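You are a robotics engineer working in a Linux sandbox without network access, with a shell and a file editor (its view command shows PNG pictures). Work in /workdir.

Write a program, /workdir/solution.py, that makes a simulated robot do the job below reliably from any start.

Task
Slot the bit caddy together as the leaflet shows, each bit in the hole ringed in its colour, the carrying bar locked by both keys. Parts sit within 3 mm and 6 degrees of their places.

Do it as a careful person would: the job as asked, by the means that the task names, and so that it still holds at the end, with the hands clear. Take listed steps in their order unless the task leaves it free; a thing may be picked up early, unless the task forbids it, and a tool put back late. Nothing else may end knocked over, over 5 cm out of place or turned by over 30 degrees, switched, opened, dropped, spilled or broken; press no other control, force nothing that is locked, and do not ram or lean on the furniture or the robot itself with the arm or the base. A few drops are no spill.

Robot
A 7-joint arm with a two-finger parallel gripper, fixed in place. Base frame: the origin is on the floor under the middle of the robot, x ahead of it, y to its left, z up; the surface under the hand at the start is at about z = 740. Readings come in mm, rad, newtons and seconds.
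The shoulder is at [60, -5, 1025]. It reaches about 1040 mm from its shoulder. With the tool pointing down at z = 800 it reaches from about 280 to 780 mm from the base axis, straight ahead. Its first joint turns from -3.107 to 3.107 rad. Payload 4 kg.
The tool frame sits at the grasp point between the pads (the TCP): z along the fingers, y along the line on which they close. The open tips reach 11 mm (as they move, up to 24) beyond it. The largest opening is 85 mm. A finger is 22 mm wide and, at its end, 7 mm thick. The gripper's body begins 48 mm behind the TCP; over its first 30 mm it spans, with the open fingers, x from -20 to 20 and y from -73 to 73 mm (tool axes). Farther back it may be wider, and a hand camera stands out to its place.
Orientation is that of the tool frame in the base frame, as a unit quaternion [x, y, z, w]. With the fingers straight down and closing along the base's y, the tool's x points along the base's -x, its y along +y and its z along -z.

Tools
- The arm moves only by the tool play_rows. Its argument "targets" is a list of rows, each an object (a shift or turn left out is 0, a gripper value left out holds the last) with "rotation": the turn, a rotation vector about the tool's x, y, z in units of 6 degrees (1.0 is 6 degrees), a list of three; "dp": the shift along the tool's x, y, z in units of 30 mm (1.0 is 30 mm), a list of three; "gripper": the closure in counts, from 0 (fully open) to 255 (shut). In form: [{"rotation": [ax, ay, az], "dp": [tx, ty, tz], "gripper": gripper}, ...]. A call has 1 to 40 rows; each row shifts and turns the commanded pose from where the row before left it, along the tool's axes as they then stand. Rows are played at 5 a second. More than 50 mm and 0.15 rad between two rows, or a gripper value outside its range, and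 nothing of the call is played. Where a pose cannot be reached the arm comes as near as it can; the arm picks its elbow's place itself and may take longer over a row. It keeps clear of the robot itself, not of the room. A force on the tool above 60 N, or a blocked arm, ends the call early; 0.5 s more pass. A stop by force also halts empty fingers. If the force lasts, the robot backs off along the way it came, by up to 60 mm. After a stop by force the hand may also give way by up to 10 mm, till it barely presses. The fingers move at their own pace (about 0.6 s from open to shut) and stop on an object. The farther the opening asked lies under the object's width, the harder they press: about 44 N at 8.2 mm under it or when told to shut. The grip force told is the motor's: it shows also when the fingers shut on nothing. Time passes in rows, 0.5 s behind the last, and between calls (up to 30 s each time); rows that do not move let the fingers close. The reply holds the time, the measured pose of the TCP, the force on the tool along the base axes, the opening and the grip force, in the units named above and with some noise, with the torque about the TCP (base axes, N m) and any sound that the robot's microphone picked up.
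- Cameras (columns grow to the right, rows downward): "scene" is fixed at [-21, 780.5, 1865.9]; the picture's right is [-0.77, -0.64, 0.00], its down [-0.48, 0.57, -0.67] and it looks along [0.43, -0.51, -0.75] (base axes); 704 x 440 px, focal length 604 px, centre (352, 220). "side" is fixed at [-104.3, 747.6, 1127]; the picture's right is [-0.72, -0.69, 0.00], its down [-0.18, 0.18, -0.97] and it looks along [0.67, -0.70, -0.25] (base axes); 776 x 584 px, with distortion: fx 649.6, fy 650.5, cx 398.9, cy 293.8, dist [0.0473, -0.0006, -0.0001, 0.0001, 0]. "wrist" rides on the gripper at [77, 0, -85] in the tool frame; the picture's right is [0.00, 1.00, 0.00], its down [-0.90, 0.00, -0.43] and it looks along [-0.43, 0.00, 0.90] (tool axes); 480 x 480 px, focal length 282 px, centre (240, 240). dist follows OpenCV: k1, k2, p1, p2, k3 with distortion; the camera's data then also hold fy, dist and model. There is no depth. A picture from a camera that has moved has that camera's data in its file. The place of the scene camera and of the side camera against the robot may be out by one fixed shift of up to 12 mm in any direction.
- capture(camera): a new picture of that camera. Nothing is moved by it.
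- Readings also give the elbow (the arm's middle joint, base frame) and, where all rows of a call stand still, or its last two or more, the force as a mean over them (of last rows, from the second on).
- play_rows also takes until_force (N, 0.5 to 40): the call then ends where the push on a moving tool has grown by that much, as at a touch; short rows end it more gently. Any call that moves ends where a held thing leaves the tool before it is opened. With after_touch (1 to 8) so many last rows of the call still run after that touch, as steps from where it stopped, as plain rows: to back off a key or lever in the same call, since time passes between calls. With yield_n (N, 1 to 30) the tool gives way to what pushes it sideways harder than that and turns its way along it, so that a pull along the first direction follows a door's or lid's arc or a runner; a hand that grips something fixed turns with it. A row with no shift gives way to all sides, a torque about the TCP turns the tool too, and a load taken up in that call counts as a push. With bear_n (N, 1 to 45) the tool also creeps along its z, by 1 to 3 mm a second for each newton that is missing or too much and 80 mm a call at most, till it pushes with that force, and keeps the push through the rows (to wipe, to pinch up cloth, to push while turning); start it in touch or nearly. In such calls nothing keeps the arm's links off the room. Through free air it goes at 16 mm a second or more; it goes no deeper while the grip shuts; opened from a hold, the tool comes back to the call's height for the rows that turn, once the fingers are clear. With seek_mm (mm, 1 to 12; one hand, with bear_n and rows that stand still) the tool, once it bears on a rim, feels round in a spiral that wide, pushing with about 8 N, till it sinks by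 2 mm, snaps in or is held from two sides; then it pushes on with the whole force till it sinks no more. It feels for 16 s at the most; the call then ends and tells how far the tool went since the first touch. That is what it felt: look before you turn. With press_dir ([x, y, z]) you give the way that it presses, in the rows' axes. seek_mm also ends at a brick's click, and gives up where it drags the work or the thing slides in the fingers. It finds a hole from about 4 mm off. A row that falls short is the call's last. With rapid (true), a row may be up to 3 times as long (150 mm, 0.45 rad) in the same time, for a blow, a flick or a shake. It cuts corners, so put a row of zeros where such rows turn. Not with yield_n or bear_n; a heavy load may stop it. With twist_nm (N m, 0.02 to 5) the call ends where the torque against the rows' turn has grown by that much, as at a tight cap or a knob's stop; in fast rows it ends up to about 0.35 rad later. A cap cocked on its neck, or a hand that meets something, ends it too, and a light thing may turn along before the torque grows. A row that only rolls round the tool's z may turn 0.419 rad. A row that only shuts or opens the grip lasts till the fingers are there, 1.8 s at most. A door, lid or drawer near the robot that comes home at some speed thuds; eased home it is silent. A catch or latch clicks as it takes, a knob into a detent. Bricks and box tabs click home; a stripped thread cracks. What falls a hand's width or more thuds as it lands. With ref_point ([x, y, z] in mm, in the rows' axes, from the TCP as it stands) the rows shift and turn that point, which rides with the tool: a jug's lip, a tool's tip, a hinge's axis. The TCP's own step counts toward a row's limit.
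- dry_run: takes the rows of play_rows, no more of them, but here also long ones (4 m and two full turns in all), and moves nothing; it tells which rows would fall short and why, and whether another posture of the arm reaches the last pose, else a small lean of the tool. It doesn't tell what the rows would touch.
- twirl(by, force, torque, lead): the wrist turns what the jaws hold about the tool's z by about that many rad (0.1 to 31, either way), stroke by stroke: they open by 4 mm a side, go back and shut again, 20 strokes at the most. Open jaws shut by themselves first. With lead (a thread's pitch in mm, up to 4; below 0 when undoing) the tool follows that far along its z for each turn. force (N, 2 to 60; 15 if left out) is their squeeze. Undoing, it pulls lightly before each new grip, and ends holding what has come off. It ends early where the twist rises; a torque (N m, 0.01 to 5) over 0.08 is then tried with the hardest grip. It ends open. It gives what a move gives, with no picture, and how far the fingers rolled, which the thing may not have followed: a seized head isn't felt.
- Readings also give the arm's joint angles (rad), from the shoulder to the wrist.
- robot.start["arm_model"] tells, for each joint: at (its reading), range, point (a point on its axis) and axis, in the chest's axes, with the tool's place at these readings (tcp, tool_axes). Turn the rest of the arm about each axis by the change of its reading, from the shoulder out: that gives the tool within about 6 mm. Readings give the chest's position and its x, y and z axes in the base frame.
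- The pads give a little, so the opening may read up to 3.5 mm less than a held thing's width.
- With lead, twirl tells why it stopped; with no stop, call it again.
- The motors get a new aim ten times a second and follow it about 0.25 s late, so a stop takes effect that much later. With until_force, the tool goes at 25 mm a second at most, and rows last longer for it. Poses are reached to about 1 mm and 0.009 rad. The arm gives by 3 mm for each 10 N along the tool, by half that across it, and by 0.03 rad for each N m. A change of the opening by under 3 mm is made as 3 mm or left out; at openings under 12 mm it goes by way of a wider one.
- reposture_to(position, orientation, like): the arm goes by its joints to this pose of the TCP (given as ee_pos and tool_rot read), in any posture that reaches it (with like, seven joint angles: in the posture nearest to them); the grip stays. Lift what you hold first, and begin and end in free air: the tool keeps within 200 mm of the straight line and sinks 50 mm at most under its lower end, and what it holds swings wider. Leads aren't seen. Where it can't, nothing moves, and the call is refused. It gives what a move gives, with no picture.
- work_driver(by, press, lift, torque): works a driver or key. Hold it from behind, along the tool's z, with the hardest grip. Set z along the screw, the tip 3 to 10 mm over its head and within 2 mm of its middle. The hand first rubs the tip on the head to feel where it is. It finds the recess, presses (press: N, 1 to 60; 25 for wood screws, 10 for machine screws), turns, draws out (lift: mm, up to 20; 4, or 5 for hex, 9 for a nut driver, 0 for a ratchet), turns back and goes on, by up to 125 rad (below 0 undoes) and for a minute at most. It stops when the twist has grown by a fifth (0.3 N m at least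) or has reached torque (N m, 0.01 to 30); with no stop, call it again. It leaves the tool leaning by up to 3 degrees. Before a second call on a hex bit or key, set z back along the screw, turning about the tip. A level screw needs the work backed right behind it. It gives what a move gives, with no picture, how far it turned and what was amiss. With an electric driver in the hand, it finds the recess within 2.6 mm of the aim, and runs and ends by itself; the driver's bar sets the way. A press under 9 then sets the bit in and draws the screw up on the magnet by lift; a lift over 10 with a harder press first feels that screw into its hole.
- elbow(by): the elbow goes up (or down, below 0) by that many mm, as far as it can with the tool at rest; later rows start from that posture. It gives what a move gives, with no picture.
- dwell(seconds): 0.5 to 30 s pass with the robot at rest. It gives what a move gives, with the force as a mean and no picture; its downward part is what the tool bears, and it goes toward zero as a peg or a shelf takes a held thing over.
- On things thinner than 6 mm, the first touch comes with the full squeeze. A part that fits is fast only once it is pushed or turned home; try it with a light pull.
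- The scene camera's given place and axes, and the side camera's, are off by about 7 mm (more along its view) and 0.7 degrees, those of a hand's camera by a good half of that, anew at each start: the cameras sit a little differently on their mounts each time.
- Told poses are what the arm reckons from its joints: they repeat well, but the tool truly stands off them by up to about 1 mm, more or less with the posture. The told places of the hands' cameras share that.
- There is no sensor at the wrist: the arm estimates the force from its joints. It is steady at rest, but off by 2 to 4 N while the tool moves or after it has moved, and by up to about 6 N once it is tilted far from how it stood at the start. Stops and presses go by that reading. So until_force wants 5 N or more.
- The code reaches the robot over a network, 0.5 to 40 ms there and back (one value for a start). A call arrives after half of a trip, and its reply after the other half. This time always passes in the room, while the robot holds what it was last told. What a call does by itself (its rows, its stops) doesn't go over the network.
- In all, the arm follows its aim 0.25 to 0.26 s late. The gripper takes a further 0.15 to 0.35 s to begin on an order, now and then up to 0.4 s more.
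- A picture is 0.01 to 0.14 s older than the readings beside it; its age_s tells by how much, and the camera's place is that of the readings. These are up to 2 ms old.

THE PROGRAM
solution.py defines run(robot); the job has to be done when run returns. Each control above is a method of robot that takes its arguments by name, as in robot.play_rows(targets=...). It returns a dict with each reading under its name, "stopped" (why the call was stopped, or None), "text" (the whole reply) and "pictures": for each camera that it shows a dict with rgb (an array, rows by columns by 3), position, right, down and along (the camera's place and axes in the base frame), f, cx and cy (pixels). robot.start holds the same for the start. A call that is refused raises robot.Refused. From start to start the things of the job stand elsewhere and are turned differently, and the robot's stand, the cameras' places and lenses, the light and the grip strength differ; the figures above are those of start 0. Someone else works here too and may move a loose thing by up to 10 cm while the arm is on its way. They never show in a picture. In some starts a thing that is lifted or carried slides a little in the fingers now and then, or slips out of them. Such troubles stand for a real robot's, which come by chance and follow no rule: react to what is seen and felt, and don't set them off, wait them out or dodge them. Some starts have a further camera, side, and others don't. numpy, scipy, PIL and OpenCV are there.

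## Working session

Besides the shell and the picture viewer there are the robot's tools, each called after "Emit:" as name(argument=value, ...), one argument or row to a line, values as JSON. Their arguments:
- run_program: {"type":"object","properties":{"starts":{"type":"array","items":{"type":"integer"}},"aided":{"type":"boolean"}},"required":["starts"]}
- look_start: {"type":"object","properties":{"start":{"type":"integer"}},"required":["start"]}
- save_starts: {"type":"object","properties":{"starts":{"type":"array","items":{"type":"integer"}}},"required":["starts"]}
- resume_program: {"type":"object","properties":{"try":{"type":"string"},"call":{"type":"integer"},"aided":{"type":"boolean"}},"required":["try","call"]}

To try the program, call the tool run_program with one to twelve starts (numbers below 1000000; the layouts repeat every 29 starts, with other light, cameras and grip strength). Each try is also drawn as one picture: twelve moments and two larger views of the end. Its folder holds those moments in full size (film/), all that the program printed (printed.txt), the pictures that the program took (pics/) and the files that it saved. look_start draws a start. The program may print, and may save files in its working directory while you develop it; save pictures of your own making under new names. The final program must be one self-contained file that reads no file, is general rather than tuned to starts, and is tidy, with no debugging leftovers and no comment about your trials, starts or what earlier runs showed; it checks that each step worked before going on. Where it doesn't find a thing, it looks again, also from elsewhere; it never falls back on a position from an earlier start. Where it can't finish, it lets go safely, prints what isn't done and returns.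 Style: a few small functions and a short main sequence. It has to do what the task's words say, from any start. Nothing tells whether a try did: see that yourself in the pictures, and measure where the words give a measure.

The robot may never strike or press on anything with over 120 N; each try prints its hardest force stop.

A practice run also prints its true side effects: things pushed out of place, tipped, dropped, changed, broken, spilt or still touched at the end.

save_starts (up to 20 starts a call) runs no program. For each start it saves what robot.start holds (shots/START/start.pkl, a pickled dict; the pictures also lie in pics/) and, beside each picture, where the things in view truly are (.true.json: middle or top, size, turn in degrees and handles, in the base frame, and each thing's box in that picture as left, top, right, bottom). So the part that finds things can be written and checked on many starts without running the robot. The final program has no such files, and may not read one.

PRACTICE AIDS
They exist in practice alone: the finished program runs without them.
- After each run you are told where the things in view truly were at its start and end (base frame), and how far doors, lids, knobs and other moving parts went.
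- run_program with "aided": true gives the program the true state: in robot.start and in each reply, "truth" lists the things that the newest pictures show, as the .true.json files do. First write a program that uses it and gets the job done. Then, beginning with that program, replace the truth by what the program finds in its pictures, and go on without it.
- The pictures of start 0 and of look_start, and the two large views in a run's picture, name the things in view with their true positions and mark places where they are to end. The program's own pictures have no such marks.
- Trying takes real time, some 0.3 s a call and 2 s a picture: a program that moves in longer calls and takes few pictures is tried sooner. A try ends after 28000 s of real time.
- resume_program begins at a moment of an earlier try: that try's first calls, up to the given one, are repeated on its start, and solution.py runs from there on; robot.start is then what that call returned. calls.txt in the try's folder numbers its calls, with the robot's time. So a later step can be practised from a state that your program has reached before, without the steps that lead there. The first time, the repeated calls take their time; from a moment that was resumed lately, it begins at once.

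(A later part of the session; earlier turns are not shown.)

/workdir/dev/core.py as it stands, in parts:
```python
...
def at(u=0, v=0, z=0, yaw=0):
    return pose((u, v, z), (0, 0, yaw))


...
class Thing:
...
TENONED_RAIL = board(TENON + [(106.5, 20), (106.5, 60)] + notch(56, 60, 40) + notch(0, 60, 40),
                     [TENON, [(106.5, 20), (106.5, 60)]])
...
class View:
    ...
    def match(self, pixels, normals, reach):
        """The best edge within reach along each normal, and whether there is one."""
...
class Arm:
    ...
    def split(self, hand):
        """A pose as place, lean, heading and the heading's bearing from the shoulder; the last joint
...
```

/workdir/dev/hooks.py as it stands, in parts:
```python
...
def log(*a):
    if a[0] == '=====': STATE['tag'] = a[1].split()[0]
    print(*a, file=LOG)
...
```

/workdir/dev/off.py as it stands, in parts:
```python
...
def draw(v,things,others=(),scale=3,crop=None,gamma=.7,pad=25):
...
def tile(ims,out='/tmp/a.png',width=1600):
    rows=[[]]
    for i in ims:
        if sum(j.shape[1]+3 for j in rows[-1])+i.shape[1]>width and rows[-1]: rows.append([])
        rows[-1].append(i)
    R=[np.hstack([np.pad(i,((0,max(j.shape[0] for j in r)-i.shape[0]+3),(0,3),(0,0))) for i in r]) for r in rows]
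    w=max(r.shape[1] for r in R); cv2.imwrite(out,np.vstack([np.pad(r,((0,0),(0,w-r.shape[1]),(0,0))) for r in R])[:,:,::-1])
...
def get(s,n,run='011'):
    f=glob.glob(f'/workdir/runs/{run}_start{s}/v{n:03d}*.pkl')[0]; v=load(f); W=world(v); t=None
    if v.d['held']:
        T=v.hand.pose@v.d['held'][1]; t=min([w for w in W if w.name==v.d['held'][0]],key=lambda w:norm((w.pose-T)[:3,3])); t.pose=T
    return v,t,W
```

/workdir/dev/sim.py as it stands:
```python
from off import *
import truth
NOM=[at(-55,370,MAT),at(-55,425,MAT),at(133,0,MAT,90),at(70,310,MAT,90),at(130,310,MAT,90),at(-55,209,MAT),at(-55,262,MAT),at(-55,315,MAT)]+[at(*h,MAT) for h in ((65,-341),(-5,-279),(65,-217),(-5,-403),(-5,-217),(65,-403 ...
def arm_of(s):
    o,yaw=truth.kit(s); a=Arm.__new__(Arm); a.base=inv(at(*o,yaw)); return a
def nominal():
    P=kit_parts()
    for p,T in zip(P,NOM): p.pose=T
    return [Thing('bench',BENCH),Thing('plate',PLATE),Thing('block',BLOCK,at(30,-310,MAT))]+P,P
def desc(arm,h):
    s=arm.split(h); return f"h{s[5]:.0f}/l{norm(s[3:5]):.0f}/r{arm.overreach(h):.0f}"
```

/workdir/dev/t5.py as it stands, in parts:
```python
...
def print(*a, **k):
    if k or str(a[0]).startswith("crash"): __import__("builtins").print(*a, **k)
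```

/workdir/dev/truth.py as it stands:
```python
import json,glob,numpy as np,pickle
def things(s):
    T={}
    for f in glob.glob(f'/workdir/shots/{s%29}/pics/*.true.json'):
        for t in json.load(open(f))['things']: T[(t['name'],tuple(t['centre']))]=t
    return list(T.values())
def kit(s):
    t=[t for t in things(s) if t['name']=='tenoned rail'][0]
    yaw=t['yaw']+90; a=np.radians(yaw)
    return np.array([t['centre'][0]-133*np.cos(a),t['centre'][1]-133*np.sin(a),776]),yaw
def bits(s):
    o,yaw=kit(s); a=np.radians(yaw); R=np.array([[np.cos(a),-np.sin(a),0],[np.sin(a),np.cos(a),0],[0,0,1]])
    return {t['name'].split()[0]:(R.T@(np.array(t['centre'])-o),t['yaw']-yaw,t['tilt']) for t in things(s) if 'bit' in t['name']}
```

```bash
cd /workdir; cat dev/off.py; cat dev/test_drop.py; cat dev/hooks.py
```

```text
import sys; sys.path.insert(0,'/workdir/dev')
from core import *
import pickle,glob,time
np.set_printoptions(suppress=True, linewidth=220)
def vec(T): return np.r_[T[:3, 3], turn_of(T)].round(2)
@lru_cache(None)
def white_of(D):
    d=pickle.load(open(sorted(glob.glob(D+'/v*_survey.pkl'))[0],'rb')); c=load(sorted(glob.glob(D+'/v*_cal.pkl'))[-4],d['base'],d['mount'])
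    return tones_of(np.median(c.colours(c.pixels(box((-110, -100, 100, 110), range(-100, 101, 10), (MAT,)))),axis=0)/BACKDROPS['mat'])
def load(f,base=None,mount=None):
    d=pickle.load(open(glob.glob(f+'*.pkl')[0] if not f.endswith('pkl') else f,'rb'))
    if 'hand' in d:
        b=d['base'] if base is None else base; hand=b@inv(d['base'])@d['hand']
    else:
        b=base; T=np.eye(4); T[:3,:3]=d['R']; T[:3,3]=d['p']; hand=b@T
    v=View(d['pic'],hand,d.get('w',85),d.get('white') if d.get('white') is not None else None if '_cal' in f else white_of(f.rsplit('/',1)[0])); v.told=b@v.told; v.camera=v.told@(d['mount'] if mount is None else mount); v.d=d
    return v
def calib(views,shape=None):
    plate=Thing('plate',shape or PLATE); out={}
    def put(x):
        out['m']=pose(x[:3],x[3:6]); plate.pose=at(x[6],x[7],0,x[8]); out['x']=x
        for view,slack in zip(views,x[9:].reshape(-1,6)): view.camera=view.told@out['m']@pose(slack[:3],slack[3:])
    s=adjust(views,plate,[],put,[6]*3+[.6]*3+[10,10,3]+([.3]*3+[.04]*3)*len(views),(16,10,6,3,2,2))
    return s,plate.pose,out['m'],out['x'][9:].reshape(-1,6)
def draw(v,things,others=(),scale=3,crop=None,gamma=.7,pad=25):
    im=cv2.resize((255*(v.rgb/255)**gamma).astype(np.uint8),None,fx=scale,fy=scale,interpolation=cv2.INTER_CUBIC); allp=[]
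    for t in things:
        P,n=v.outline(t,others); px=v.pixels(apply(t.pose,P)); allp.append(px)
        if not len(P): continue
        f,ok=v.match(px,n,2); good=ok&(abs(((f-px)*n).sum(1))<.8)
        for (x,y),g in zip(px,good): cv2.circle(im,(int((x+.5)*scale),int((y+.5)*scale)),1,(0,255,255) if g else (255,0,255),-1)
    allp=np.vstack(allp)
    if crop is None and len(allp): lo=np.clip(allp.min(0)-pad,0,480).astype(int); hi=np.clip(allp.max(0)+pad,0,480).astype(int); crop=(*lo,*hi)
    if crop: im=im[int(crop[1]*scale):int(crop[3]*scale),int(crop[0]*scale):int(crop[2]*scale)]
    return im[::-1,::-1]
def tile(ims,out='/tmp/a.png',width=1600):
    rows=[[]]
    for i in ims:
        if sum(j.shape[1]+3 for j in rows[-1])+i.shape[1]>width and rows[-1]: rows.append([])
        rows[-1].append(i)
    R=[np.hstack([np.pad(i,((0,max(j.shape[0] for j in r)-i.shape[0]+3),(0,3),(0,0))) for i in r]) for r in rows]
    w=max(r.shape[1] for r in R); cv2.imwrite(out,np.vstack([np.pad(r,((0,0),(0,w-r.shape[1]),(0,0))) for r in R])[:,:,::-1])
SH={'gab':GABLE,'tra':TENONED_RAIL,'ten':TENONED_RAIL,'rai':SIDE_RAIL,'sid':SIDE_RAIL,'div':DIVIDER,'bar':BAR,'key':KEY,'pla':PLATE,'ben':BENCH,'blo':BLOCK}
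def rack_shape(p): return RESTS if p[2,3]>-20 else KEY_HOLDER if p[1,3]<-200 else CLEATS
def blank_job():
    import core; A=core.Arm; core.Arm=lambda r:None
    try: return Job(None)
    finally: core.Arm=A
def world(v): return [Thing(n,rack_shape(p) if n=='rack' else KEY_HOLDER if n=='key holder' else SH.get(n[:3]) if n.split()[0] not in BITS else BitShape(BITS[n.split()[0]][0]),p) for n,p in v.d['things']]
def get10(n):
    D='/workdir/runs/010_start0/'; base,M=pickle.load(open(D+'cal.pk','rb')); f=glob.glob(D+f'v{n:03d}*.pkl')[0]
    v=load(f,base,M); W=world(v); t=[w for w in W if w.name==f.split('_')[-2]][0]
    if v.d['held']: t.pose=v.hand.pose@v.d['held'][1]
    return v,t,W
def get(s,n,run='011'):
    f=glob.glob(f'/workdir/runs/{run}_start{s}/v{n:03d}*.pkl')[0]; v=load(f); W=world(v); t=None
    if v.d['held']:
        T=v.hand.pose@v.d['held'][1]; t=min([w for w in W if w.name==v.d['held'][0]],key=lambda w:norm((w.pose-T)[:3,3])); t.pose=T
    return v,t,W
from test_stock import *
import sim
from sim import arm_of, desc
def rebuild(s,n,run='019'):
    V=[get(s,k,run)[0] for k in range(n,n+4)]
    j=blank_job(); W=V[0].d['things']; j.arm=arm_of(s); j.arm.base=V[0].d['base']; j.block.pose=at(30,-310,MAT)
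    racks=[p for nm,p in W if nm=='rack']; used=[]
    for p,r in zip(j.woods,racks): p.rack.pose=r
    rest=[(nm,p) for nm,p in W if nm not in('rack','bench','plate','block')]
    for p in j.parts:
        if rest and rest[0][0]==p.name: p.pose=rest.pop(0)[1]; p.lost=False
    return j,V
if __name__=='__main__':
  for a in sys.argv[1:]:
    s,n=map(int,a.split(':')); j,V=rebuild(s,n)
    tag=glob.glob(f'/workdir/runs/019_start{s}/v{n:03d}*')[0].split('_')[-1][:-4]
    p=max([q for q in j.woods if q.name.startswith(tag)],key=lambda q:q.pose[2,3]-200*q.stands*(min([norm((q.pose-T)[:3,3]) for T in [q.rack.pose]+[z.pose for z in q.seats]])<3)); t=time.time()
    L.clear(); j.spot(p,V); out=[L[-1][7:].replace('array','').replace('np.float64','')]
    for _ in range(3):
        if p.stands or p.lost: break
        g=fallen_grips(p); S=rack_seats(j.arm,j.things(p),p,g)
        try: pl=j.plan(p,g,S)
        except Trouble: out.append('NONE'+str([round(s.cost) if s.cost<99 else 'inf' for s in S])); break
        out.append(f"{pl.cost:.0f}w{pl.grip.width:.0f}x{pl.grip.hand[0,3]:.0f}:{desc(j.arm,p.pose@at(yaw=pl.spin)@pl.grip.hand)}>{desc(j.arm,pl.seat.pose@pl.grip.hand)}"); p.pose=pl.seat.pose
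        if not pl.seat.depth: break
    print(a,' '.join(out),f'{time.time()-t:.0f}s',flush=True)


# ================= development hooks =================
import pickle, time, traceback
np.set_printoptions(suppress=True, linewidth=220)
LOG = open('log.txt', 'w', buffering=1)
def log(*a):
    if a[0] == '=====': STATE['tag'] = a[1].split()[0]
    print(*a, file=LOG)
def fmt(T): return f"{T[:3, 3].round(1)}"
def vec(T): return np.r_[T[:3, 3], turn_of(T)].round(2)
STATE = {'n': 0, 'tag': '', 'truth': {}, 'job': None}
_play = Arm.play
def play(self, poses, opening=None, **o):
    ok = _play(self, poses, opening, **o); r = self.reply; e = self.pose @ inv(poses[-1])
    log(f" {r['time']:.1f} n{len(poses)} {fmt(self.pose)} e{(self.pose - poses[-1])[:3, 3].round(1)}{turn_of(e).round(1)} F{np.round(self.base[:3,:3] @ r['wrist_force'], 0)} w{r['width']}",
        f"q{np.round(r['joint angles'], 1)}" if len(poses) > 8 and not o else '', o or '', (r['stopped'] or '')[:(38 if 'as was asked' in (r['stopped'] or '') else 200)], r.get('sound') or '', [l for l in r['text'].split('\n') if 'out of reach' in l] or '')
    note_truth(self, r.get('truth'))
    return ok
def note_truth(arm, truth):
    job = STATE['job']; STATE['last'] = truth or STATE.get('last')
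    if not job or job.arm.white is None: return
    for t in truth or []:
        c = np.array(t['centre'], float); seen = STATE['truth'].setdefault(t['name'], [])
        if not any(norm(c - o) < 2.5 for o in seen):
            p = apply(arm.base, c); held = job.held and norm(p - arm.pose[:3, 3]) < 90 and job.held.name.split()[-1] in t['name']
            if held: log('   T held', t['name'], apply(inv(arm.pose), p).round(1), t['tilt'])
            else:
                if STATE['tag'] not in ('cal', 'survey'): log('   T NEW', t['name'], p.round(), t['yaw'], t['tilt'])
                seen.append(c)
Arm.play = play
_look = Arm.look
def look(self):
    cap = self.robot.capture
    box_ = {}
    class R:
        def capture(s, camera): box_['r'] = cap(camera=camera); return box_['r']
    robot, self.robot = self.robot, R()
    try: v = _look(self)
    finally: self.robot = robot
    STATE['n'] += 1; job = STATE['job']; truth = box_['r'].get('truth')
    name = f"v{STATE['n']:03d}_{STATE['tag']}"
    pickle.dump({'pic': box_['r']['pictures']['wrist'], 'hand': self.pose, 'w': self.width, 'base': self.base, 'mount': self.mount, 'white': self.white, 'truth': truth,
                 'things': [(t.name, t.pose) for t in job.things()] if job else [], 'held': job and job.held and (job.held.name, job.in_hand)}, open(name + '.pkl', 'wb'))
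    log('  look', name); note_truth(self, truth)
    return v
Arm.look = look
_init = Job.__init__
def init(self, robot): _init(self, robot); STATE['job'] = self
Job.__init__ = init
```

```bash
cd /workdir; for s in 411 426; do echo "### $s"; awk '/DROP ten/{f=1} f' runs/026_start$s/log.txt | grep -E "spot|measured|plan|TROUBLE|T NEW|=====" | sed 's/np.float64//g; s/array//g' | cut -c1-170 | head -24; done; echo "### 430"; grep -E "spot|measured|plan|TROUBLE|T NEW|=====|in hand" runs/026_start430/log.txt| sed 's/np.float64//g; s/array//g' | cut -c1-170 | head -50
```

```text
### 411
TROUBLE dropped
   T NEW tenoned rail [-1.  1. 31.] -65.0 0
  spot tenoned rail 0.73 (([143.22, -65.61,  22.01]), ([ 0.33,  0.01, -0.94]), (20.55))
  spot tenoned rail 0.81 (([159.95, -73.18, -26.85]), ([-0.09,  0.03,  1.  ]), (-89.99))
===== tenoned rail
  plan 6.6 w 9 [-14.     0.    58.49] [ 0.  0. -1.] src [155. -86.  32.  -2.  -5.  90.  -4.] dst [ -0. -14.  38.   0.  -0.  90.   3.] 20
  measured tenoned rail 0.56 0.53 [160.35 -72.27 -23.54] [-0.1  -0.01  0.99]
TROUBLE the tenoned rail is not where it was
  spot tenoned rail 0.73 (([159.28, -74.04, -30.31]), ([ 0.02, -0.01,  1.  ]), (-89.94))
  spot tenoned rail 0.82 (([161.16,  54.8 , -41.59]), ([-0.09, -0.01,  1.  ]), (-89.79))
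===== tenoned rail
TROUBLE there is no room to take the tenoned rail
  spot tenoned rail 0.67 (([159.87,  67.77, -19.26]), ([0.02, 0.02, 1.  ]), (89.86))
  spot tenoned rail 0.82 (([160.12, -71.44, -28.98]), ([-0.09,  0.  ,  1.  ]), (-89.87))
===== tenoned rail
  plan 5.3 w 9.0 [-18.     0.    61.49] [ 0.  0. -1.] src [155. -53.  32.  -0.  -5. -90.  -1.] dst [-73. 370.  37.   0.  -0.   0.  45.] 15
  measured tenoned rail 0.52 0.51 [161.2  -73.06 -29.26] [-0.09  0.02  1.  ]
TROUBLE the tenoned rail is not where it was
  spot tenoned rail 0.7 (([159.63, -73.71, -31.14]), ([0.02, 0.  , 1.  ]), (-90.02))
  spot tenoned rail 0.81 (([159.94, -78.48, -26.84]), ([-0.08,  0.03,  1.  ]), (89.9))
===== tenoned rail
  plan 8.5 w 9 [-28.     0.    58.49] [ 0.  0. -1.] src [ 155. -105.   32.   -1.   -5.   90.   -6.] dst [ -0. -28.  38.   0.  -0.  90.   1.] 20
  measured tenoned rail 0.57 0.56 [160.55 -79.69 -23.67] [-0.11 -0.    0.99]
TROUBLE the tenoned rail is not where it was
### 426
TROUBLE dropped
   T NEW tenoned rail [ 0. -1. 31.] -65.0 0
  spot tenoned rail 0.68 (([143.67, -83.23,  24.32]), ([ 0.32,  0.  , -0.95]), (19.67))
  spot tenoned rail 0.79 (([153.7 ,  43.11,  51.3 ]), ([ 0.09, -0.  , -1.  ]), (5.29))
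===== tenoned rail
  plan 9.0 w 9.0 [30.24 -0.   -3.71] [-0.5   0.    0.87] src [153.  13.  55.  30.  -5. -89.  -5.] dst [133.  29. 113. -60.   0. -90.  -3.] 15
  measured tenoned rail 0.59 0.57 [154.15  42.81  54.1 ] [ 0.08  0.   -1.  ]
TROUBLE the tenoned rail is not where it was
  spot tenoned rail 0.64 (([159.89, -53.04, -29.87]), ([0.02, 0.  , 1.  ]), (-90.11))
  spot tenoned rail 0.81 (([160.32, -52.47, -26.41]), ([-0.09,  0.02,  1.  ]), (-90.03))
===== tenoned rail
  plan 8.3 w 9 [-28.     0.    58.49] [ 0.  0. -1.] src [155. -79.  32.  -1.  -5.  90. -13.] dst [  0.  28.  38.   0.  -0. -90.  -4.] 20
  measured tenoned rail 0.56 0.42 [161.12 -52.64 -27.51] [-0.1   0.05  0.99]
TROUBLE the tenoned rail is not where it was
  spot tenoned rail 0.66 (([161.45, -62.66, -33.46]), ([-0.01,  0.01,  1.  ]), (89.82))
  spot tenoned rail 0.77 (([154.57,  53.51,  38.43]), ([ 0.08,  0.  , -1.  ]), (-4.97))
===== tenoned rail
  plan 15.7 w 9.0 [ 30.24  -0.   -19.71] [-0.5   0.    0.87] src [153.  84.  58. -30.  -4.  89.   2.] dst [133.  45. 113. -60.   0. -90.  -2.] 15
  measured tenoned rail 0.54 0.56 [156.52  52.8   36.95] [ 0.05  0.02 -1.  ]
TROUBLE the tenoned rail is not where it was
  spot tenoned rail 0.63 (([166.55, -51.16, -29.54]), ([-0.  ,  0.04,  1.  ]), (90.0))
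  spot tenoned rail 0.77 (([160.23, -73.73, -26.72]), ([-0.08,  0.02,  1.  ]), (-90.0))
===== tenoned rail
TROUBLE there is no room to take the tenoned rail
### 430
===== gable
  plan 0.7 w 9 [ -4.25   0.   126.03] [ 0.17  0.   -0.98] src [-59. 370. 102.   0. -10.   0.  50.] dst [  -4. -112.  106.    0.  -10.    0.    3.] 20
  measured gable 0.82 0.83 [-55.9  370.96 -23.46] [ 0. -0.  1.]
  plan 0.7 w 9 [ -4.25   0.   126.03] [ 0.17  0.   -0.98] src [-60. 371. 103.   0. -10.   0.  50.] dst [  -4. -112.  106.    0.  -10.    0.    3.] 20
  measured gable 0.85 0.93 [-55.9  370.87 -23.51] [ 0. -0.  1.]
  in hand 0.71 [-0.36 -0.31 -0.88  0.14 -0.13 -0.15] False
  in hand 0.67 [-0.4  -0.18 -1.34  0.16 -0.14 -0.06] False
   T NEW gable end [  -0. -112.   55.] 0.0 0
===== gable
  plan 1.3 w 9 [ -4.25   0.   126.03] [ 0.17  0.   -0.98] src [-59. 425. 102.   0. -10.   0.  53.] dst [ -4. 112. 106.   0. -10.   0.  27.] 20
  measured gable 0.81 0.81 [-55.57 425.74 -24.08] [ 0. -0.  1.]
  plan 1.3 w 9 [ -8.38   0.   126.77] [ 0.34  0.   -0.94] src [-64. 426. 103.   0. -20.   0.  53.] dst [ -8. 112. 107.   0. -20.   0.  28.] 20
  measured gable 0.79 0.89 [-55.53 425.82 -24.01] [ 0. -0.  1.]
  in hand 0.53 [ -0.09  -0.27 -28.2   -0.06  -0.1    0.08] False
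TROUBLE the gable slipped
   T NEW gable end [-64. 425.  51.] 0.0 0
  spot gable 0.74 (([-62.2 , 425.77, -24.39]), ([ 0., -0.,  1.]), (-179.94))
  spot gable 0.79 (([ 162.27, -115.49,  -41.28]), ([-0.08,  0.02,  1.  ]), (89.98))
===== gable
  plan 0.7 w 9 [  0.     0.   124.49] [ 0.  0. -1.] src [ 152. -113.   83.   -1.   -5.   90.    2.] dst [  0. 112. 104.   0.  -0.   0.  27.] 20
  measured gable 0.47 0.41 [ 162.93 -112.16  -46.05] [-0.08 -0.02  1.  ]
TROUBLE the gable is not where it was
  spot gable 0.6 (([167.22, -99.63, -28.34]), ([0.  , 0.03, 1.  ]), (89.97))
  spot gable 0.8 (([155.99, -16.29,  37.02]), ([ 0.  , -1.  , -0.04]), (71.55))
===== gable
  plan 9.5 w 9.0 [-17.32   0.   166.09] [ 0.71  0.   -0.71] src [ 155. -183.   47.   47.   -3.  -88.   -4.] dst [-72. 370. 142.   0. -45.   0.  51.] 15
  measured gable 0.42 0.35 [154.1  -16.19  38.95] [-0.03 -0.99 -0.1 ]
TROUBLE the gable is not where it was
  spot gable 0.62 (([167.22, -67.27, -36.64]), ([ 0.  , -0.08,  1.  ]), (89.97))
  spot gable 0.8 (([151.69, -20.01,  84.8 ]), ([ 0.06, -0.74, -0.67]), (-39.02))
===== gable
TROUBLE there is no room to take the gable
  spot gable 0.65 (([167.05, -96.63, -30.03]), ([-0.  ,  0.04,  1.  ]), (89.92))
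  spot gable 0.77 (([155.49,  -8.23,  40.82]), ([ 0.  , -1.  ,  0.02]), (73.3))
===== gable
  plan 4.2 w 9.0 [-17.32   0.   150.09] [ 0.71  0.   -0.71] src [ 154. -158.   61.   44.   -4.  -88.   -2.] dst [-72. 370. 126.   0. -45.   0.  51.] 15
  measured gable 0.45 0.43 [153.02  -8.88  40.36] [-0.02 -1.    0.03]
TROUBLE the gable is not where it was
  spot gable 0.64 (([166.96, -31.64, 112.27]), ([ 0.  , -0.05, -1.  ]), (-3.37))
  spot gable 0.78 (([155.45,  -8.33,  39.02]), ([ 0.  , -1.  , -0.02]), (-65.07))
===== gable
  plan 10.6 w 9.0 [ 17.32   0.   166.09] [-0.71  0.   -0.71] src [ 155. -175.   53.   46.   -4.   92.   -3.] dst [-72. 425. 142.  -0. -45. 180.  54.] 15
  measured gable 0.5 0.43 [155.58 -11.53  36.31] [ 0.   -1.   -0.01]
TROUBLE the gable is not where it was
  spot gable 0.61 (([166.93, -54.48, -27.42]), ([-0.  ,  0.01,  1.  ]), (89.9))
  spot gable 0.81 (([151.45, -30.23,  89.74]), ([ 0.06, -0.71, -0.71]), (-37.12))
```

```bash
cd /workdir; ls runs/026_start411/*.pkl | sed 's/.*\///' | tr '\n' ' ' | cut -c1-900; cat dev/test_stock.py | head -20; cat dev/sim.py | head -30
```

```text
v001_cal.pkl v002_cal.pkl v003_cal.pkl v004_cal.pkl v005_cal.pkl v006_survey.pkl v007_gable.pkl v008_gable.pkl v009_gable.pkl v010_gable.pkl v011_gable.pkl v012_gable.pkl v013_gable.pkl v014_gable.pkl v015_gable.pkl v016_gable.pkl v017_gable.pkl v018_gable.pkl v019_gable.pkl v020_gable.pkl v021_tenoned.pkl v022_tenoned.pkl v023_tenoned.pkl v024_tenoned.pkl v025_tenoned.pkl v026_tenoned.pkl v027_tenoned.pkl v028_tenoned.pkl v029_tenoned.pkl v030_tenoned.pkl v031_tenoned.pkl v032_tenoned.pkl v033_tenoned.pkl v034_tenoned.pkl v035_tenoned.pkl v036_tenoned.pkl v037_tenoned.pkl v038_tenoned.pkl v039_tenoned.pkl v040_tenoned.pkl v041_tenoned.pkl v042_tenoned.pkl v043_tenoned.pkl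 v044_tenoned.pkl v045_tenoned.pkl v046_tenoned.pkl v047_tenoned.pkl v048_tenoned.pkl v049_tenoned.pkl v050_tenoned.pkl v051_tenoned.pkl v052_tenoned.pkl v053_tenoned.pkl v054_tenoned.pkl v055_tenoned.pkl v056_tenoned.p
from off import *
import core, truth
core.vec=vec; core.STATE={}
L=[]
core.log=lambda *a: L.append(' '.join(map(str,a)))
NOM=[at(-55,370,MAT),at(-55,425,MAT),at(133,0,MAT,90),at(70,310,MAT,90),at(130,310,MAT,90),at(-55,209,MAT),at(-55,262,MAT),at(-55,315,MAT)]+[None]*8+[at(-133,0,-14,90),at(-105,-250,MAT),at(-105,-320,MAT)]
def job_of(run,s):
    D=f'/workdir/runs/{run}_start{s}/'
    V=[load(f) for f in sorted(glob.glob(D+'v*_survey.pkl'))][:12]
    c=load(sorted(glob.glob(D+'v*_cal.pkl'))[-4],V[0].d['base'],V[0].d['mount'])
    j=blank_job()
    j.white=tones_of(np.median(c.colours(c.pixels(box((-110, -100, 100, 110), range(-100, 101, 10), (MAT,)))),axis=0)/BACKDROPS['mat']); j.held=None
    j.survey=lambda l:V; j.find=lambda t:None
    return j,V
if __name__=='__main__':
  for s in map(int,sys.argv[2:]):
    j,V=job_of(sys.argv[1],s); t=time.time(); L.clear(); S={}
    sp=j.spot
    def spot(th,v,*a):
        r=sp(th,v,*a); S[id(th)]=float(L[-1].split('(')[0].split('False')[0].split()[-1]); return r
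from off import *
import truth
NOM=[at(-55,370,MAT),at(-55,425,MAT),at(133,0,MAT,90),at(70,310,MAT,90),at(130,310,MAT,90),at(-55,209,MAT),at(-55,262,MAT),at(-55,315,MAT)]+[at(*h,MAT) for h in ((65,-341),(-5,-279),(65,-217),(-5,-403),(-5,-217),(65,-403),(-5,-341),(65,-279))]+[at(-133,0,-14,90),at(-105,-250,MAT),at(-105,-320,MAT)]
def arm_of(s):
    o,yaw=truth.kit(s); a=Arm.__new__(Arm); a.base=inv(at(*o,yaw)); return a
def nominal():
    P=kit_parts()
    for p,T in zip(P,NOM): p.pose=T
    return [Thing('bench',BENCH),Thing('plate',PLATE),Thing('block',BLOCK,at(30,-310,MAT))]+P,P
def desc(arm,h):
    s=arm.split(h); return f"h{s[5]:.0f}/l{norm(s[3:5]):.0f}/r{arm.overreach(h):.0f}"
```

```bash
cd /workdir; awk '/DROP ten/{f=1} f' runs/026_start411/log.txt | grep -E "look|spot" | head -20 | awk '{printf "%s ", $2}'; cat > dev/_v.py <<'E'
from off import *
ims=[]
for n in (26,27,28,29):
    v,t,W=get(411,n,'026'); t=Thing('t',TENONED_RAIL,at(0,0,0,115))
    ims.append(draw(v,[t],[w for w in W if w.name!='tenoned rail'],scale=1,crop=(0,0,480,480)))
tile(ims,width=1000)
E
python dev/_v.py
```

```text
v026_tenoned v027_tenoned v028_tenoned v029_tenoned tenoned v030_tenoned v031_tenoned v032_tenoned v033_tenoned v034_tenoned v035_tenoned v036_tenoned v037_tenoned v038_tenoned v039_tenoned v040_tenoned v041_tenoned tenoned v042_tenoned v043_tenoned 
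```

View /tmp/a.png

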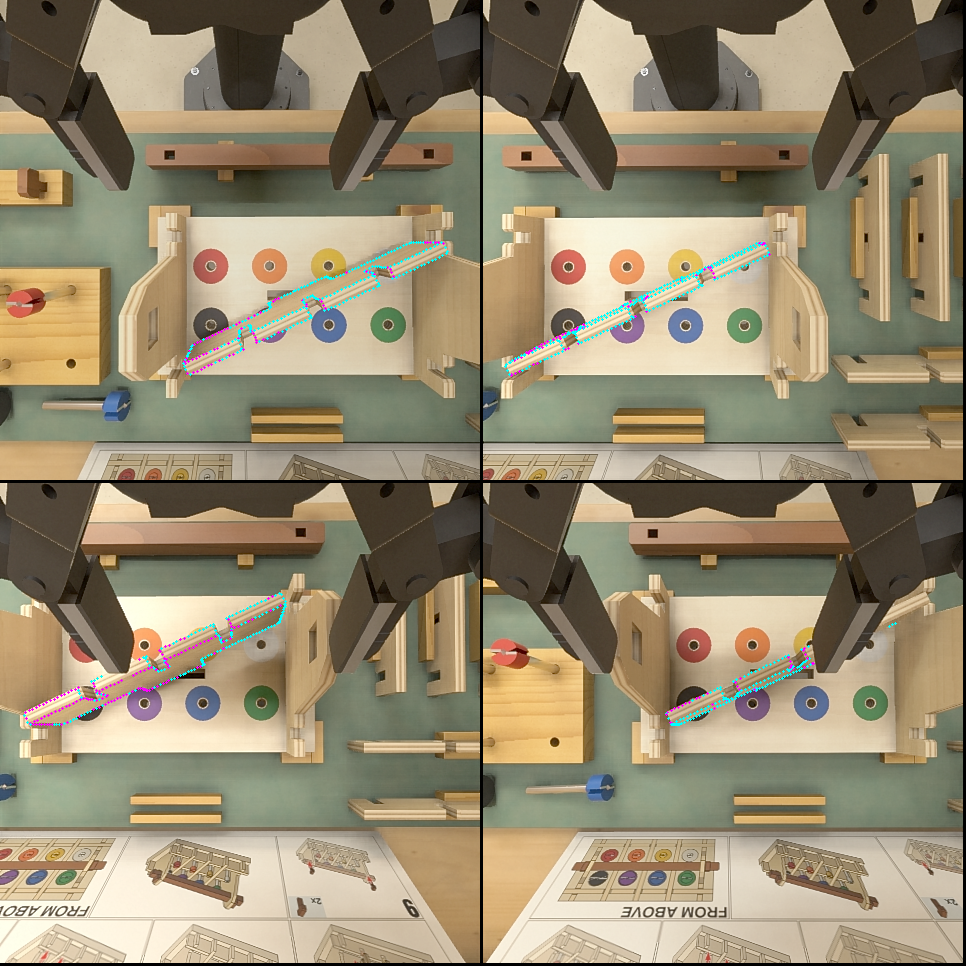

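```bash
cd /workdir; awk '/DROP gab/{f=1} f' runs/026_start421/log.txt | grep -v "look" | sed 's/np.float64//g; s/array//g; s/\]\[[^]]*\] F/] F/; s/  */ /g' | cut -c1-190 | head -34
```

```text
DROP gable 16 [ -1.7 112.3 160.2]
 118.4 n2 [ -1.8 112.3 160.2] e[-0.9 0.3 0.6] F[ 1. -1. 1.] w9.0 
 T NEW gable end [ 7. 113. 66.] 0.0 6
TROUBLE dropped
 120.7 n17 [-30.9 275.2 189.2] e[ 25.5 -149.3 39.1] F[ 2. -2. 3.] w0.0 q[ 0.2 0.7 -0.5 1.1 0.3 1.4 -0.7] stopped in row 8: the held thing left the tool; the commanded pose is now the measure
 T NEW gable end [-13. 177. 68.] 0.0 3
 T NEW long side rail [ 69. 337. -3.] -91.0 0
 T NEW gable end [-13. -47. 57.] 0.0 3
 122.0 n2 [-30.8 274.9 189.5] e[-0.9 -0.5 -0.1] F[ 1. -2. 2.] w20.7 
 123.4 n4 [-31.3 275.4 234.5] e[-1.3 0. -0.1] F[ 1. -1. 1.] w20.7 
 124.3 n2 [-31.6 274.9 248.7] e[-1.6 -0.5 -0.9] F[-0. -1. 0.] w20.7 
 126.0 n2 [-31.6 274.9 248.8] e[-1.6 -0.5 -0.8] F[-0. -1. 0.] w84.6 
 128.8 n11 [-115.4 214.9 160.1] e[-1.3 -0.3 -0.7] F[ 1. -0. 2.] w84.6 q[ 0.3 0.3 -0.4 2. 0.7 0.6 -1.2] 
 131.0 n8 [-115.1 335. 160.3] e[-1. -0.2 -0.5] F[ 1. -2. -0.] w84.6 
 134.0 n12 [-14.3 334.4 160.4] e[-0.2 -0.8 -0.4] F[ 1. -1. 1.] w84.6 q[ 0.5 0.6 -0.4 1.5 0.7 0.8 -1.1] 
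 137.0 n12 [-14.7 215.1 160.6] e[-0.6 -0.1 -0.2] F[ 0. -1. 2.] w84.6 q[ 0.2 0.5 -0.4 1.7 0.7 0.7 -1. ] 
 spot gable 0.8 (([103.31, 109.2 , 99.54]), ([ 0.41, 0.05, -0.91]), (-21.82))
 167.5 n13 [-94.1 510.2 161.3] e[-0.2 0.2 0.5] F[0. 0. 1.] w84.6 q[ 0.8 0.8 -0.3 1.1 0.7 1.1 -1.4] 
 170.2 n10 [ 89. 502.8 160.6] e[ 0. -0.2 -0.2] F[ 1. -0. 1.] w84.6 q[ 0.7 1.2 -0.3 0.3 0.6 1.4 -0.9] 
 172.8 n10 [ 95.6 320.2 160.9] e[-0.5 0.2 0.1] F[ 2. -1. 1.] w84.6 q[ 0.4 0.8 -0.4 1.1 0.6 0.9 -0.9] 
 175.4 n10 [-93.4 319.7 161.1] e[ 0.5 -0.3 0.3] F[ 1. -1. 1.] w84.6 q[ 0.5 0.5 -0.3 1.7 0.7 0.8 -1.3] 
 178.0 n10 [-93.9 130.5 161. ] e[0. 0.5 0.2] F[ 1. -1. 1.] w84.6 q[ 0. 0.3 -0.4 2.1 0.6 0.5 -0.9] 
 180.6 n10 [ 96.3 130.3 160.6] e[ 0.2 0.3 -0.2] F[ 2. -1. 2.] w84.6 q[-0. 0.7 -0.4 1.4 0.6 0.7 -0.6] 
 183.2 n10 [ 95.9 -59.9 160.4] e[-0.2 0.1 -0.4] F[ 0. -1. 0.] w84.6 q[-0.5 0.7 -0.6 1.5 0.5 0.7 -0.2] 
 185.8 n10 [-94.3 -59.6 160.3] e[-0.4 0.4 -0.5] F[ 0. -1. 1.] w84.6 q[-0.8 0.3 -0.7 2.1 0.4 0.4 -0.1] 
 188.4 n10 [ -94. -249.8 160.7] e[-0. 0.2 -0.1] F[ 1. -1. 0.] w84.6 q[-1.3 0.6 -0.9 1.8 0.3 0.6 0.3] 
 191.0 n10 [ 96.3 -249.8 160. ] e[ 0.3 0.2 -0.8] F[ 0. -0. 2.] w84.6 q[-0.8 0.8 -0.7 1.2 0.4 0.8 0.2] 
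 193.6 n10 [ 95.1 -439.6 160.2] e[-0.9 0.4 -0.6] F[ 1. -0. 0.] w84.6 q[-0.9 1.1 -0.7 0.6 0.4 1.2 0.6] 
 196.2 n10 [ -94. -439.4 160.1] e[-0. 0.6 -0.7] F[ 1. -0. 0.] w84.6 q[-1.4 0.8 -0.8 1.3 0.3 0.9 0.7] 
 spot gable 0.83 (([165.84, -9.73, -25.13]), ([-0.1 , -0.03, 0.99]), (90.12))
===== gable
 plan 0.6 w 70 [ 0. -16.43 88.87] [-0. 0.71 -0.71] src [140. -13. 62. 2. -51. -1. -2.] dst [-55. 409. 65. 45. 0. 90. 40.] 15
 229.8 n15 [ 36.6 -55.3 144.3] e[ 0.8 0.6 -1. ] F[ 1. -1. 1.] w84.6 q[-0.6 0.5 -0.4 2.2 0. -0.4 0.2] 
 232.0 n8 [ 50.7 -14.1 79.7] e[ 6.3 -1. 17.5] F[ 5. -2. 27.] w84.2 
```

```bash
cd /workdir; for s in 413 415 417; do echo "### $s"; awk '/DROP side/{f=1} f' runs/026_start$s/log.txt | grep -E "spot|plan|TROUBLE|T NEW|DROP|sits|RESULT" | sed 's/np.float64//g; s/array//g; s/  */ /g; s/TROUBLE there is no room to take the/NOROOM/; s/\(\.[0-9]\)[0-9]/\1/g' | grep -v "TROUBLE dropped" | uniq | cut -c1-125 | head -44; done
```

```text
### 413
DROP side rail 9 [ 50. 259.5 219.2]
 T NEW long side rail [ 96. 283. -10.] -136.0 116
 spot side rail 0.8 (([ 77.3, 283.4 , -2.4]), ([ 0.9 , -0.0, -0.4]), (54.4))
NOROOM side rail
 spot side rail 0.7 (([ 76.4, 283.3, -4.1 ]), ([ 0.9, -0.0, -0.3]), (56.9))
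 spot side rail 0.9 (([ 77.4, 283.4, -1.9]), ([ 0.8, -0.0, -0.4]), (-54.9))
NOROOM side rail
 spot side rail 0.8 (([ 77.3, 283.4, -2.5]), ([ 0.9 , -0.0, -0.4]), (-55.7))
 plan 1.5 w 9 [-4.2 0. 43.0] [ 0.1 0. -0.9] src [130. 306. 19. 10. -0. 90. 19.] dst [ 56. 4. 43. -10. 0. -90. -11.] 20
 plan 1.4 w 9 [-4.2 0. 43.0] [ 0.1 0. -0.9] src [130. 306. 19. 10. -0. 90. 19.] dst [ 56. 4. 43. -10. 0. -90. -11.] 20
DROP side rail 4 [129.2 305.9 219.2]
 T NEW long side rail [153. 312. -13.] -137.0 138
 spot side rail 0.9 (([139.1, 312.4, 1.2]), ([ 0.6, -0.0, -0.7]), (36.4))
NOROOM side rail
 spot side rail 0.9 (([139.0, 312.6, 0.9]), ([ 0.6, -0.0, -0.7]), (36.3))
NOROOM side rail
 spot side rail 0.9 (([139.2, 312.5, 1.1]), ([ 0.6, -0.0, -0.7]), (36.3))
 plan 28.1 w 40 [-126. -10.6 15.0] [0. 0.9 0.4] src [ 97. 409. 1. -0. 1. -91. 29.] dst [-181. 420. 5. 25. -0. 0. 49.] 0
 plan 31.1 w 40 [-126. -12.9 13.9] [0. 0.9 0.4] src [ 98. 409. 3. 0. 2. -91. 29.] dst [-181. 419. 7. 25. -0. 0. 49.] 0
 T NEW long side rail [ 96. 283. 22.] -136.0 116
 T NEW long side rail [-54. 426. 25.] -45.0 90
 T NEW long side rail [-54. 426. 11.] -45.0 90
 T NEW long side rail [-54. 425. -3.] -45.0 93
 sits 0.9 [ 0.2 0.1 -0.1 -0.1 -0.1 0.1]
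 plan 9.3 w 40 [ 19.8 -22.1 20. ] [-0.5 0.8 -0. ] src [-35. 425. 16. -0. 30. 0. 38.] dst [-55. 403. 131. 60. -0. 90. 37.] 15
 plan 9.4 w 40 [ 19.8 -22.1 20. ] [-0.5 0.8 -0. ] src [-34. 424. 17. -0. 30. 0. 37.] dst [-55. 403. 131. 60. -0. 90. 37.] 15
 T NEW long side rail [-55. 425. 112.] -135.0 90
 sits 0.8 [0.2 1. 0.3 0.1 0.0 0.1]
 plan 4.8 w 9.0 [-35.3 0. 42.0] [ 0.7 0. -0.7] src [-77. 426. 147. -0. -45. 180. 41.] dst [ 70. 275. 18. 45. -0. 90. 18.] 15
 plan 4.8 w 9.0 [-35.3 0. 42.0] [ 0.7 0. -0.7] src [-77. 425. 147. -0. -45. 180. 41.] dst [ 70. 275. 18. 45. -0. 90. 18.] 15
 sits 0.9 [ 1.6 -0.6 0.9 -0.2 0.0 -0.0]
NOROOM side rail
 spot side rail 0.9 (([ 70.3, 312.1, -24.4]), ([-0.0, 0. , 1. ]), (89.9))
NOROOM side rail
 spot side rail 0.9 (([ 70.1, 312.1, -24.3]), ([ 0., -0., 1.]), (89.9))
NOROOM side rail
 spot side rail 0.9 (([ 70.3, 312.0, -24.1]), ([-0., 0., 1.]), (89.8))
NOROOM side rail
 spot side rail 0.9 (([ 70.2, 312.3, -25.0]), ([0., 0., 1.]), (89.8))
NOROOM side rail
 spot side rail 0.9 (([ 70.2, 312.0, -24.2]), ([0., 0., 1.]), (89.8))
NOROOM side rail
 spot side rail 0.9 (([ 70.2, 311.9, -23.8]), ([0., 0., 1.]), (89.9))
RESULT side rail [False, False]
### 415
DROP side rail 5 [ 70.5 305.6 217. ]
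 T NEW long side rail [ 45. 313. -10.] -88.0 119
 spot side rail 0.9 (([132.6, 309.5, -23.7]), ([-0.0, -0. , 1. ]), (90.0))
NOROOM side rail
 spot side rail 0.9 (([ 62.6, 313.2, -1.0]), ([-0.8, -0.0, -0.4]), (-52.0))
 plan 28.2 w 41 [ 44. -18. 16.1] [0. 0.9 0.2] src [ 38. 356. 7. 1. -17. 92. 31.] dst [129. -44. 12. -0. -12. -90. -5.] 0
 plan 28.7 w 41 [ 44. -18. 16.1] [0. 0.9 0.2] src [ 38. 356. 7. 0. -17. 92. 31.] dst [129. -44. 12. -0. -12. -90. -5.] 0
 T NEW long side rail [133. -1. -5.] 90.0 90
 sits 0.8 [-0.1 -0.0 -0.3 -0.1 -0.1 0.1]
 plan 3.0 w 9 [-8.3 0. 43.7] [ 0.3 0. -0.9] src [130. 302. 20. 20. -0. 90. 23.] dst [ 56. 8. 44. -20. 0. -90. -0.] 20
 plan 3.0 w 9 [-8.3 0. 43.7] [ 0.3 0. -0.9] src [130. 301. 20. 20. -0. 90. 23.] dst [ 56. 8. 44. -20. 0. -90. -0.] 20
DROP side rail 16 [128.1 300.9 214.8]
 spot side rail 1.0 (([131.3, 309.4, -23.5]), ([-0., -0., 1.]), (89.9))
 plan 3.3 w 9 [-12.2 0. 43.7] [ 0.5 0. -0.8] src [131. 297. 20. 30. -0. 90. 23.] dst [ 56. 12. 44. -30. 0. -90. 0.] 20
 plan 3.5 w 9 [-12.2 0. 43.7] [ 0.5 0. -0.8] src [131. 297. 20. 30. -0. 90. 23.] dst [ 56. 12. 44. -30. 0. -90. 0.] 20
 T NEW long side rail [57. -0. 21.] 90.0 0
 sits 0.9 [ 1.4 0.0 0.3 -0.5 -0.0 0.2]
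 plan 8.8 w 40 [-13.2 -21.7 20. ] [ 0.2 0.9 -0. ] src [133. 13. 16. -15. 0. 90. 0.] dst [108. 310. 124. 0. -75. 0. 25.] 15
 plan 8.8 w 40 [ 22.7 -21.7 20. ] [ 0.2 0.9 -0. ] src [133. -23. 16. -15. -0. 90. -3.] dst [108. 310. 88. 0. -75. 0. 25.] 15
 T NEW long side rail [131. 310. 112.] -179.0 90
 sits 0.9 [-1.0 1.6 -0.8 0.0 -0.1 -0.3 ]
 plan 3.4 w 9.0 [ 0.6 0. 42.0] [ 0.7 0. -0.7] src [132. 289. 111. 45. 0. -90. 22.] dst [-54. 370. 18. 0. -45. 0. 36.] 15
 plan 3.4 w 9.0 [ 0.6 0. 42.0] [ 0.7 0. -0.7] src [131. 290. 110. 45. 1. -89. 23.] dst [-54. 370. 18. 0. -45. 0. 36.] 15
 T NEW long side rail [-54. 371. -3.] -180.0 0
 sits 0.9 [-0.2 0.6 0.9 -0.6 0.0 -0.0]
 plan 1.3 w 9 [ 0. 0. 41.4] [ 0. 0. -1.] src [-55. 371. 18. -1. 0. -0. 37.] dst [-56. 0. 41. 0. -0. -90. -1.] 20
 plan 1.5 w 9 [ 0. 0. 41.4] [ 0. 0. -1.] src [-55. 371. 18. 0. -0. -0. 37.] dst [-56. 0. 41. 0. -0. -90. -1.] 20
 T NEW long side rail [-55. -0. 21.] 90.0 0
 sits 0.9 [-0.1 0.2 -0.5 -0.6 0.2 0.1 ]
RESULT side rail [True, True]
 plan 4.1 w 9 [-29.3 0. 43.7] [ 0.3 0. -0.9] src [-84. 209. 20. 0. -20. 0. 23.] dst [-29. -56. 44. 0. -20. 0. -8.] 20
 plan 4.0 w 9 [-29.3 0. 43.7] [ 0.3 0. -0.9] src [-84. 209. 20. 0. -20. 0. 23.] dst [-29. -56. 44. 0. -20. 0. -8.] 20
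DROP divider 3 [-83.2 209. 192.3]
 T NEW cross divider [-67. 228. -8.] 0.0 126
 spot divider 0.9 (([-66.2, 212.2, 2.8]), ([-0. , 0.8, -0.5]), (-0.0))
NOROOM divider
 spot divider 0.9 (([-66.2, 212.4, 3.4]), ([ 0. , 0.8, -0.6]), (-0.0))
NOROOM divider
 spot divider 0.9 (([-66.1, 212.4, 2.6]), ([-0. , 0.8, -0.5]), (0.1))
 plan 2.8 w 9 [-25.2 0. 43.0] [ 0.1 0. -0.9] src [-80. 262. 19. 0. -10. 0. 29.] dst [-25. 0. 43. 0. -10. 0. -1.] 20
 plan 2.7 w 9 [-25.2 0. 43.0] [ 0.1 0. -0.9] src [-80. 262. 19. 0. -10. 0. 29.] dst [-25. 0. 43. 0. -10. 0. -1.] 20
DROP divider 9 [-55.3 145.4 217.8]
 T NEW cross divider [-54. 230. 2.] -2.0 124
 spot divider 0.8 (([-54.2, 212.6, 11.3]), ([ 0.0, 0.8, -0.5]), (-2.4))
### 417
DROP side rail 15 [ 21.8 189.3 217.8]
 T NEW long side rail [ 46. 190. 10.] -165.0 92
 spot side rail 0.9 (([ 51.1, 170.8 , 9.7 ]), ([-0.2, 0.9, -0.0]), (5.4))
 plan 8.7 w 40 [ 13.2 -21.7 20. ] [-0.2 0.9 -0. ] src [ 56. 194. 32. -4. 6. 15. 19.] dst [-55. 403. 124. 75. -0. 90. 42.] 15
 plan 8.7 w 40 [ 13.2 -21.7 20. ] [-0.2 0.9 -0. ] src [ 55. 193. 32. -4. 6. 15. 19.] dst [-55. 403. 124. 75. -0. 90. 42.] 15
 T NEW long side rail [-55. 425. 112.] 89.0 90
 sits 0.9 [ 0.7 1.0 0.4 -0.0 0.1 0.1]
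 plan 4.3 w 9.0 [35.3 0. 42.0] [-0.7 0. -0.7] src [-77. 426. 147. -0. -45. 0. 45.] dst [-90. 425. 18. -0. -45. 180. 46.] 15
 plan 4.3 w 9.0 [ 0.6 0. 42.0] [ 0.7 0. -0.7] src [-78. 426. 110. -1. -45. 179. 45.] dst [-54. 370. 18. 0. -45. 0. 40.] 15
 T NEW long side rail [-55. 371. -3.] 0.0 0
 sits 0.9 [-0.0 0.9 -0.7 0.0 0.0 -0.0]
 plan 1.5 w 9 [-4.2 0. 43.0] [ 0.1 0. -0.9] src [130. 306. 19. 10. -0. 90. 26.] dst [ 56. 4. 43. -10. 0. -90. -1.] 20
 plan 1.4 w 9 [-4.2 0. 43.0] [ 0.1 0. -0.9] src [129. 306. 19. 10. 0. 90. 26.] dst [ 56. 4. 43. -10. 0. -90. -1.] 20
DROP side rail 16 [101.3 189.9 247.8]
 T NEW long side rail [111. 195. -10.] -157.0 91
 spot side rail 0.8 (([150.6, 44.2, -0.2]), ([ 0.3, -0. , -0.9]), (20.4))
NOROOM side rail
 spot side rail 0.8 (([151.1, 41.9 , 0.8]), ([ 0.3, -0. , -0.9]), (19.8))
NOROOM side rail
 spot side rail 0.8 (([151.1, 41.8, 2.0]), ([ 0.3, 0. , -0.9]), (19.9))
 plan 2.0 w 9 [ 0. 0. 41.4] [ 0. 0. -1.] src [-55. 371. 17. 0. 0. -0. 40.] dst [-56. 0. 41. 0. -0. -90. -1.] 20
 plan 1.4 w 9 [ 0. 0. 41.4] [ 0. 0. -1.] src [-56. 371. 18. 0. -0. -0. 40.] dst [-56. 0. 41. 0. -0. -90. -1.] 20
 T NEW long side rail [-56. -0. 21.] -90.0 0
 sits 0.9 [-0.1 0.4 -0.3 0.2 -0.0 -0.0]
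NOROOM side rail
 spot side rail 0.8 (([150.9, 41.4, 1.6]), ([ 0.3, 0. , -0.9]), (19.1))
NOROOM side rail
 spot side rail 0.8 (([151.1, 41.0, 1.4]), ([ 0.3, 0.0, -0.9]), (19.5))
NOROOM side rail
 spot side rail 0.8 (([151.2, 41.3 , 1.2]), ([ 0.3, -0.0, -0.9]), (18.8))
RESULT side rail [True, False]
 plan 4.2 w 9 [-29.3 0. 43.7] [ 0.3 0. -0.9] src [-84. 209. 20. 0. -20. 0. 26.] dst [-29. -56. 44. 0. -20. 0. -8.] 20
 plan 4.5 w 9 [-29.3 0. 43.7] [ 0.3 0. -0.9] src [-85. 209. 19. 0. -20. 0. 26.] dst [-29. -56. 44. 0. -20. 0. -8.] 20
DROP divider 5 [-84.3 208.3 219.2]
 T NEW cross divider [-71. 226. -5.] 4.0 90
 spot divider 0.9 (([-69.6, 205.7, -4.9]), ([-0.0, 1. , -0.0]), (-123.7))
 plan 18.7 w 40 [-72.7 -21.7 20. ] [-0.2 0.9 -0. ] src [-144. 221. 16. -2. 15. 4. 31.] dst [-128. 425. 16. 0. 15. 0. 49.] 0
 plan 18.5 w 40 [-72.7 -21.7 20. ] [-0.2 0.9 -0. ] src [-144. 221. 16. -1. 15. 4. 31.] dst [-128. 425. 16. 0. 15. 0. 49.] 0
 T NEW cross divider [-54. 425. -5.] 0.0 90
 sits 0.9 [ 0.1 -0.1 0.2 -0.0 -0.0 0.1]
 plan 9.4 w 40 [-26.2 -20.8 20. ] [ 0.7 0.7 -0. ] src [-81. 425. 15. -0. -45. 180. 45.] dst [ 49. 310. 77. 0. -45. 0. 29.] 15
 plan 9.4 w 40 [-26.2 -20.8 20. ] [ 0.7 0.7 -0. ] src [-81. 425. 15. 0. -45. 180. 45.] dst [ 49. 310. 77. 0. -45. 0. 29.] 15
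 T NEW cross divider [ 70. 310. 52.] 7.0 90
 sits 0.9 [ 0.6 -0.0 0.1 -0.1 0.0 -0.1]
```

```bash
cd /workdir; cat > dev/events.py <<'E'
# events(run): the spots that follow a DROP or TROUBLE: (start, first view, n views, name, kind)
import glob,re,sys
def events(run,only_first=True):
    out=[]
    for f in sorted(glob.glob(f'/workdir/runs/{run}_start*/log.txt')):
        s=int(re.search(r'start(\d+)',f).group(1)); looks=[]; fresh=None
        for l in open(f):
            t=l.split()
            if not t: continue
            if t[0]=='look': looks.append(int(t[1][1:4]))
            if t[0] in('TROUBLE','sits'): looks=[]
            if t[0]=='DROP' or t[0]=='TROUBLE' and 'slipped' in l: fresh=True
            if t[0]=='spot':
                name=re.match(r'\s*spot ([a-z ]+) \d',l).group(1)
                if (fresh or not only_first) and looks: out.append((s,looks[0],len(looks),name))
                fresh=False; looks=[]
    return out
if __name__=='__main__':
    print(' '.join(f'{s}:{n}:{k}:{nm[:3]}' for s,n,k,nm in events(sys.argv[1])))
E
python dev/events.py 026; python dev/events.py 019; grep -n "NOROOM\|no room" runs/026_start413/log.txt | head -3;  awk '/look/{l=$2} /no room/{print l}' runs/026_start413/log.txt | tr '\n' ' '; cat dev/truth.py | head -30
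```

```text
410:12:4:gab 411:26:4:ten 413:26:4:ten 413:41:4:ten 413:57:4:sid 413:86:4:sid 413:145:4:div 413:161:4:div 415:26:4:ten 415:42:4:sid 415:61:5:sid 415:98:4:div 415:115:4:div 415:136:4:div 417:19:4:gab 417:79:4:sid 417:102:4:sid 417:138:4:div 417:159:4:div 419:12:4:gab 421:19:4:gab 424:12:4:gab 426:26:4:ten 430:19:4:gab
322:63:4:div 322:92:4:div 326:38:4:bar 329:40:4:sid 329:62:4:div 329:96:4:div 336:46:4:sid 336:76:4:div 336:133:4:div 337:20:4:gab 337:35:4:bar 338:28:4:bar 339:33:4:sid 339:76:4:div 339:109:4:div 340:35:4:sid 340:70:4:div
329:TROUBLE there is no room to take the side rail
367:TROUBLE there is no room to take the side rail
419:TROUBLE there is no room to take the side rail
v060_side v076_side v089_side v093_side v115_side v119_side v123_side v127_side v131_side v135_side import json,glob,numpy as np,pickle
def things(s):
    T={}
    for f in glob.glob(f'/workdir/shots/{s%29}/pics/*.true.json'):
        for t in json.load(open(f))['things']: T[(t['name'],tuple(t['centre']))]=t
    return list(T.values())
def kit(s):
    t=[t for t in things(s) if t['name']=='tenoned rail'][0]
    yaw=t['yaw']+90; a=np.radians(yaw)
    return np.array([t['centre'][0]-133*np.cos(a),t['centre'][1]-133*np.sin(a),776]),yaw
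def bits(s):
    o,yaw=kit(s); a=np.radians(yaw); R=np.array([[np.cos(a),-np.sin(a),0],[np.sin(a),np.cos(a),0],[0,0,1]])
    return {t['name'].split()[0]:(R.T@(np.array(t['centre'])-o),t['yaw']-yaw,t['tilt']) for t in things(s) if 'bit' in t['name']}
```

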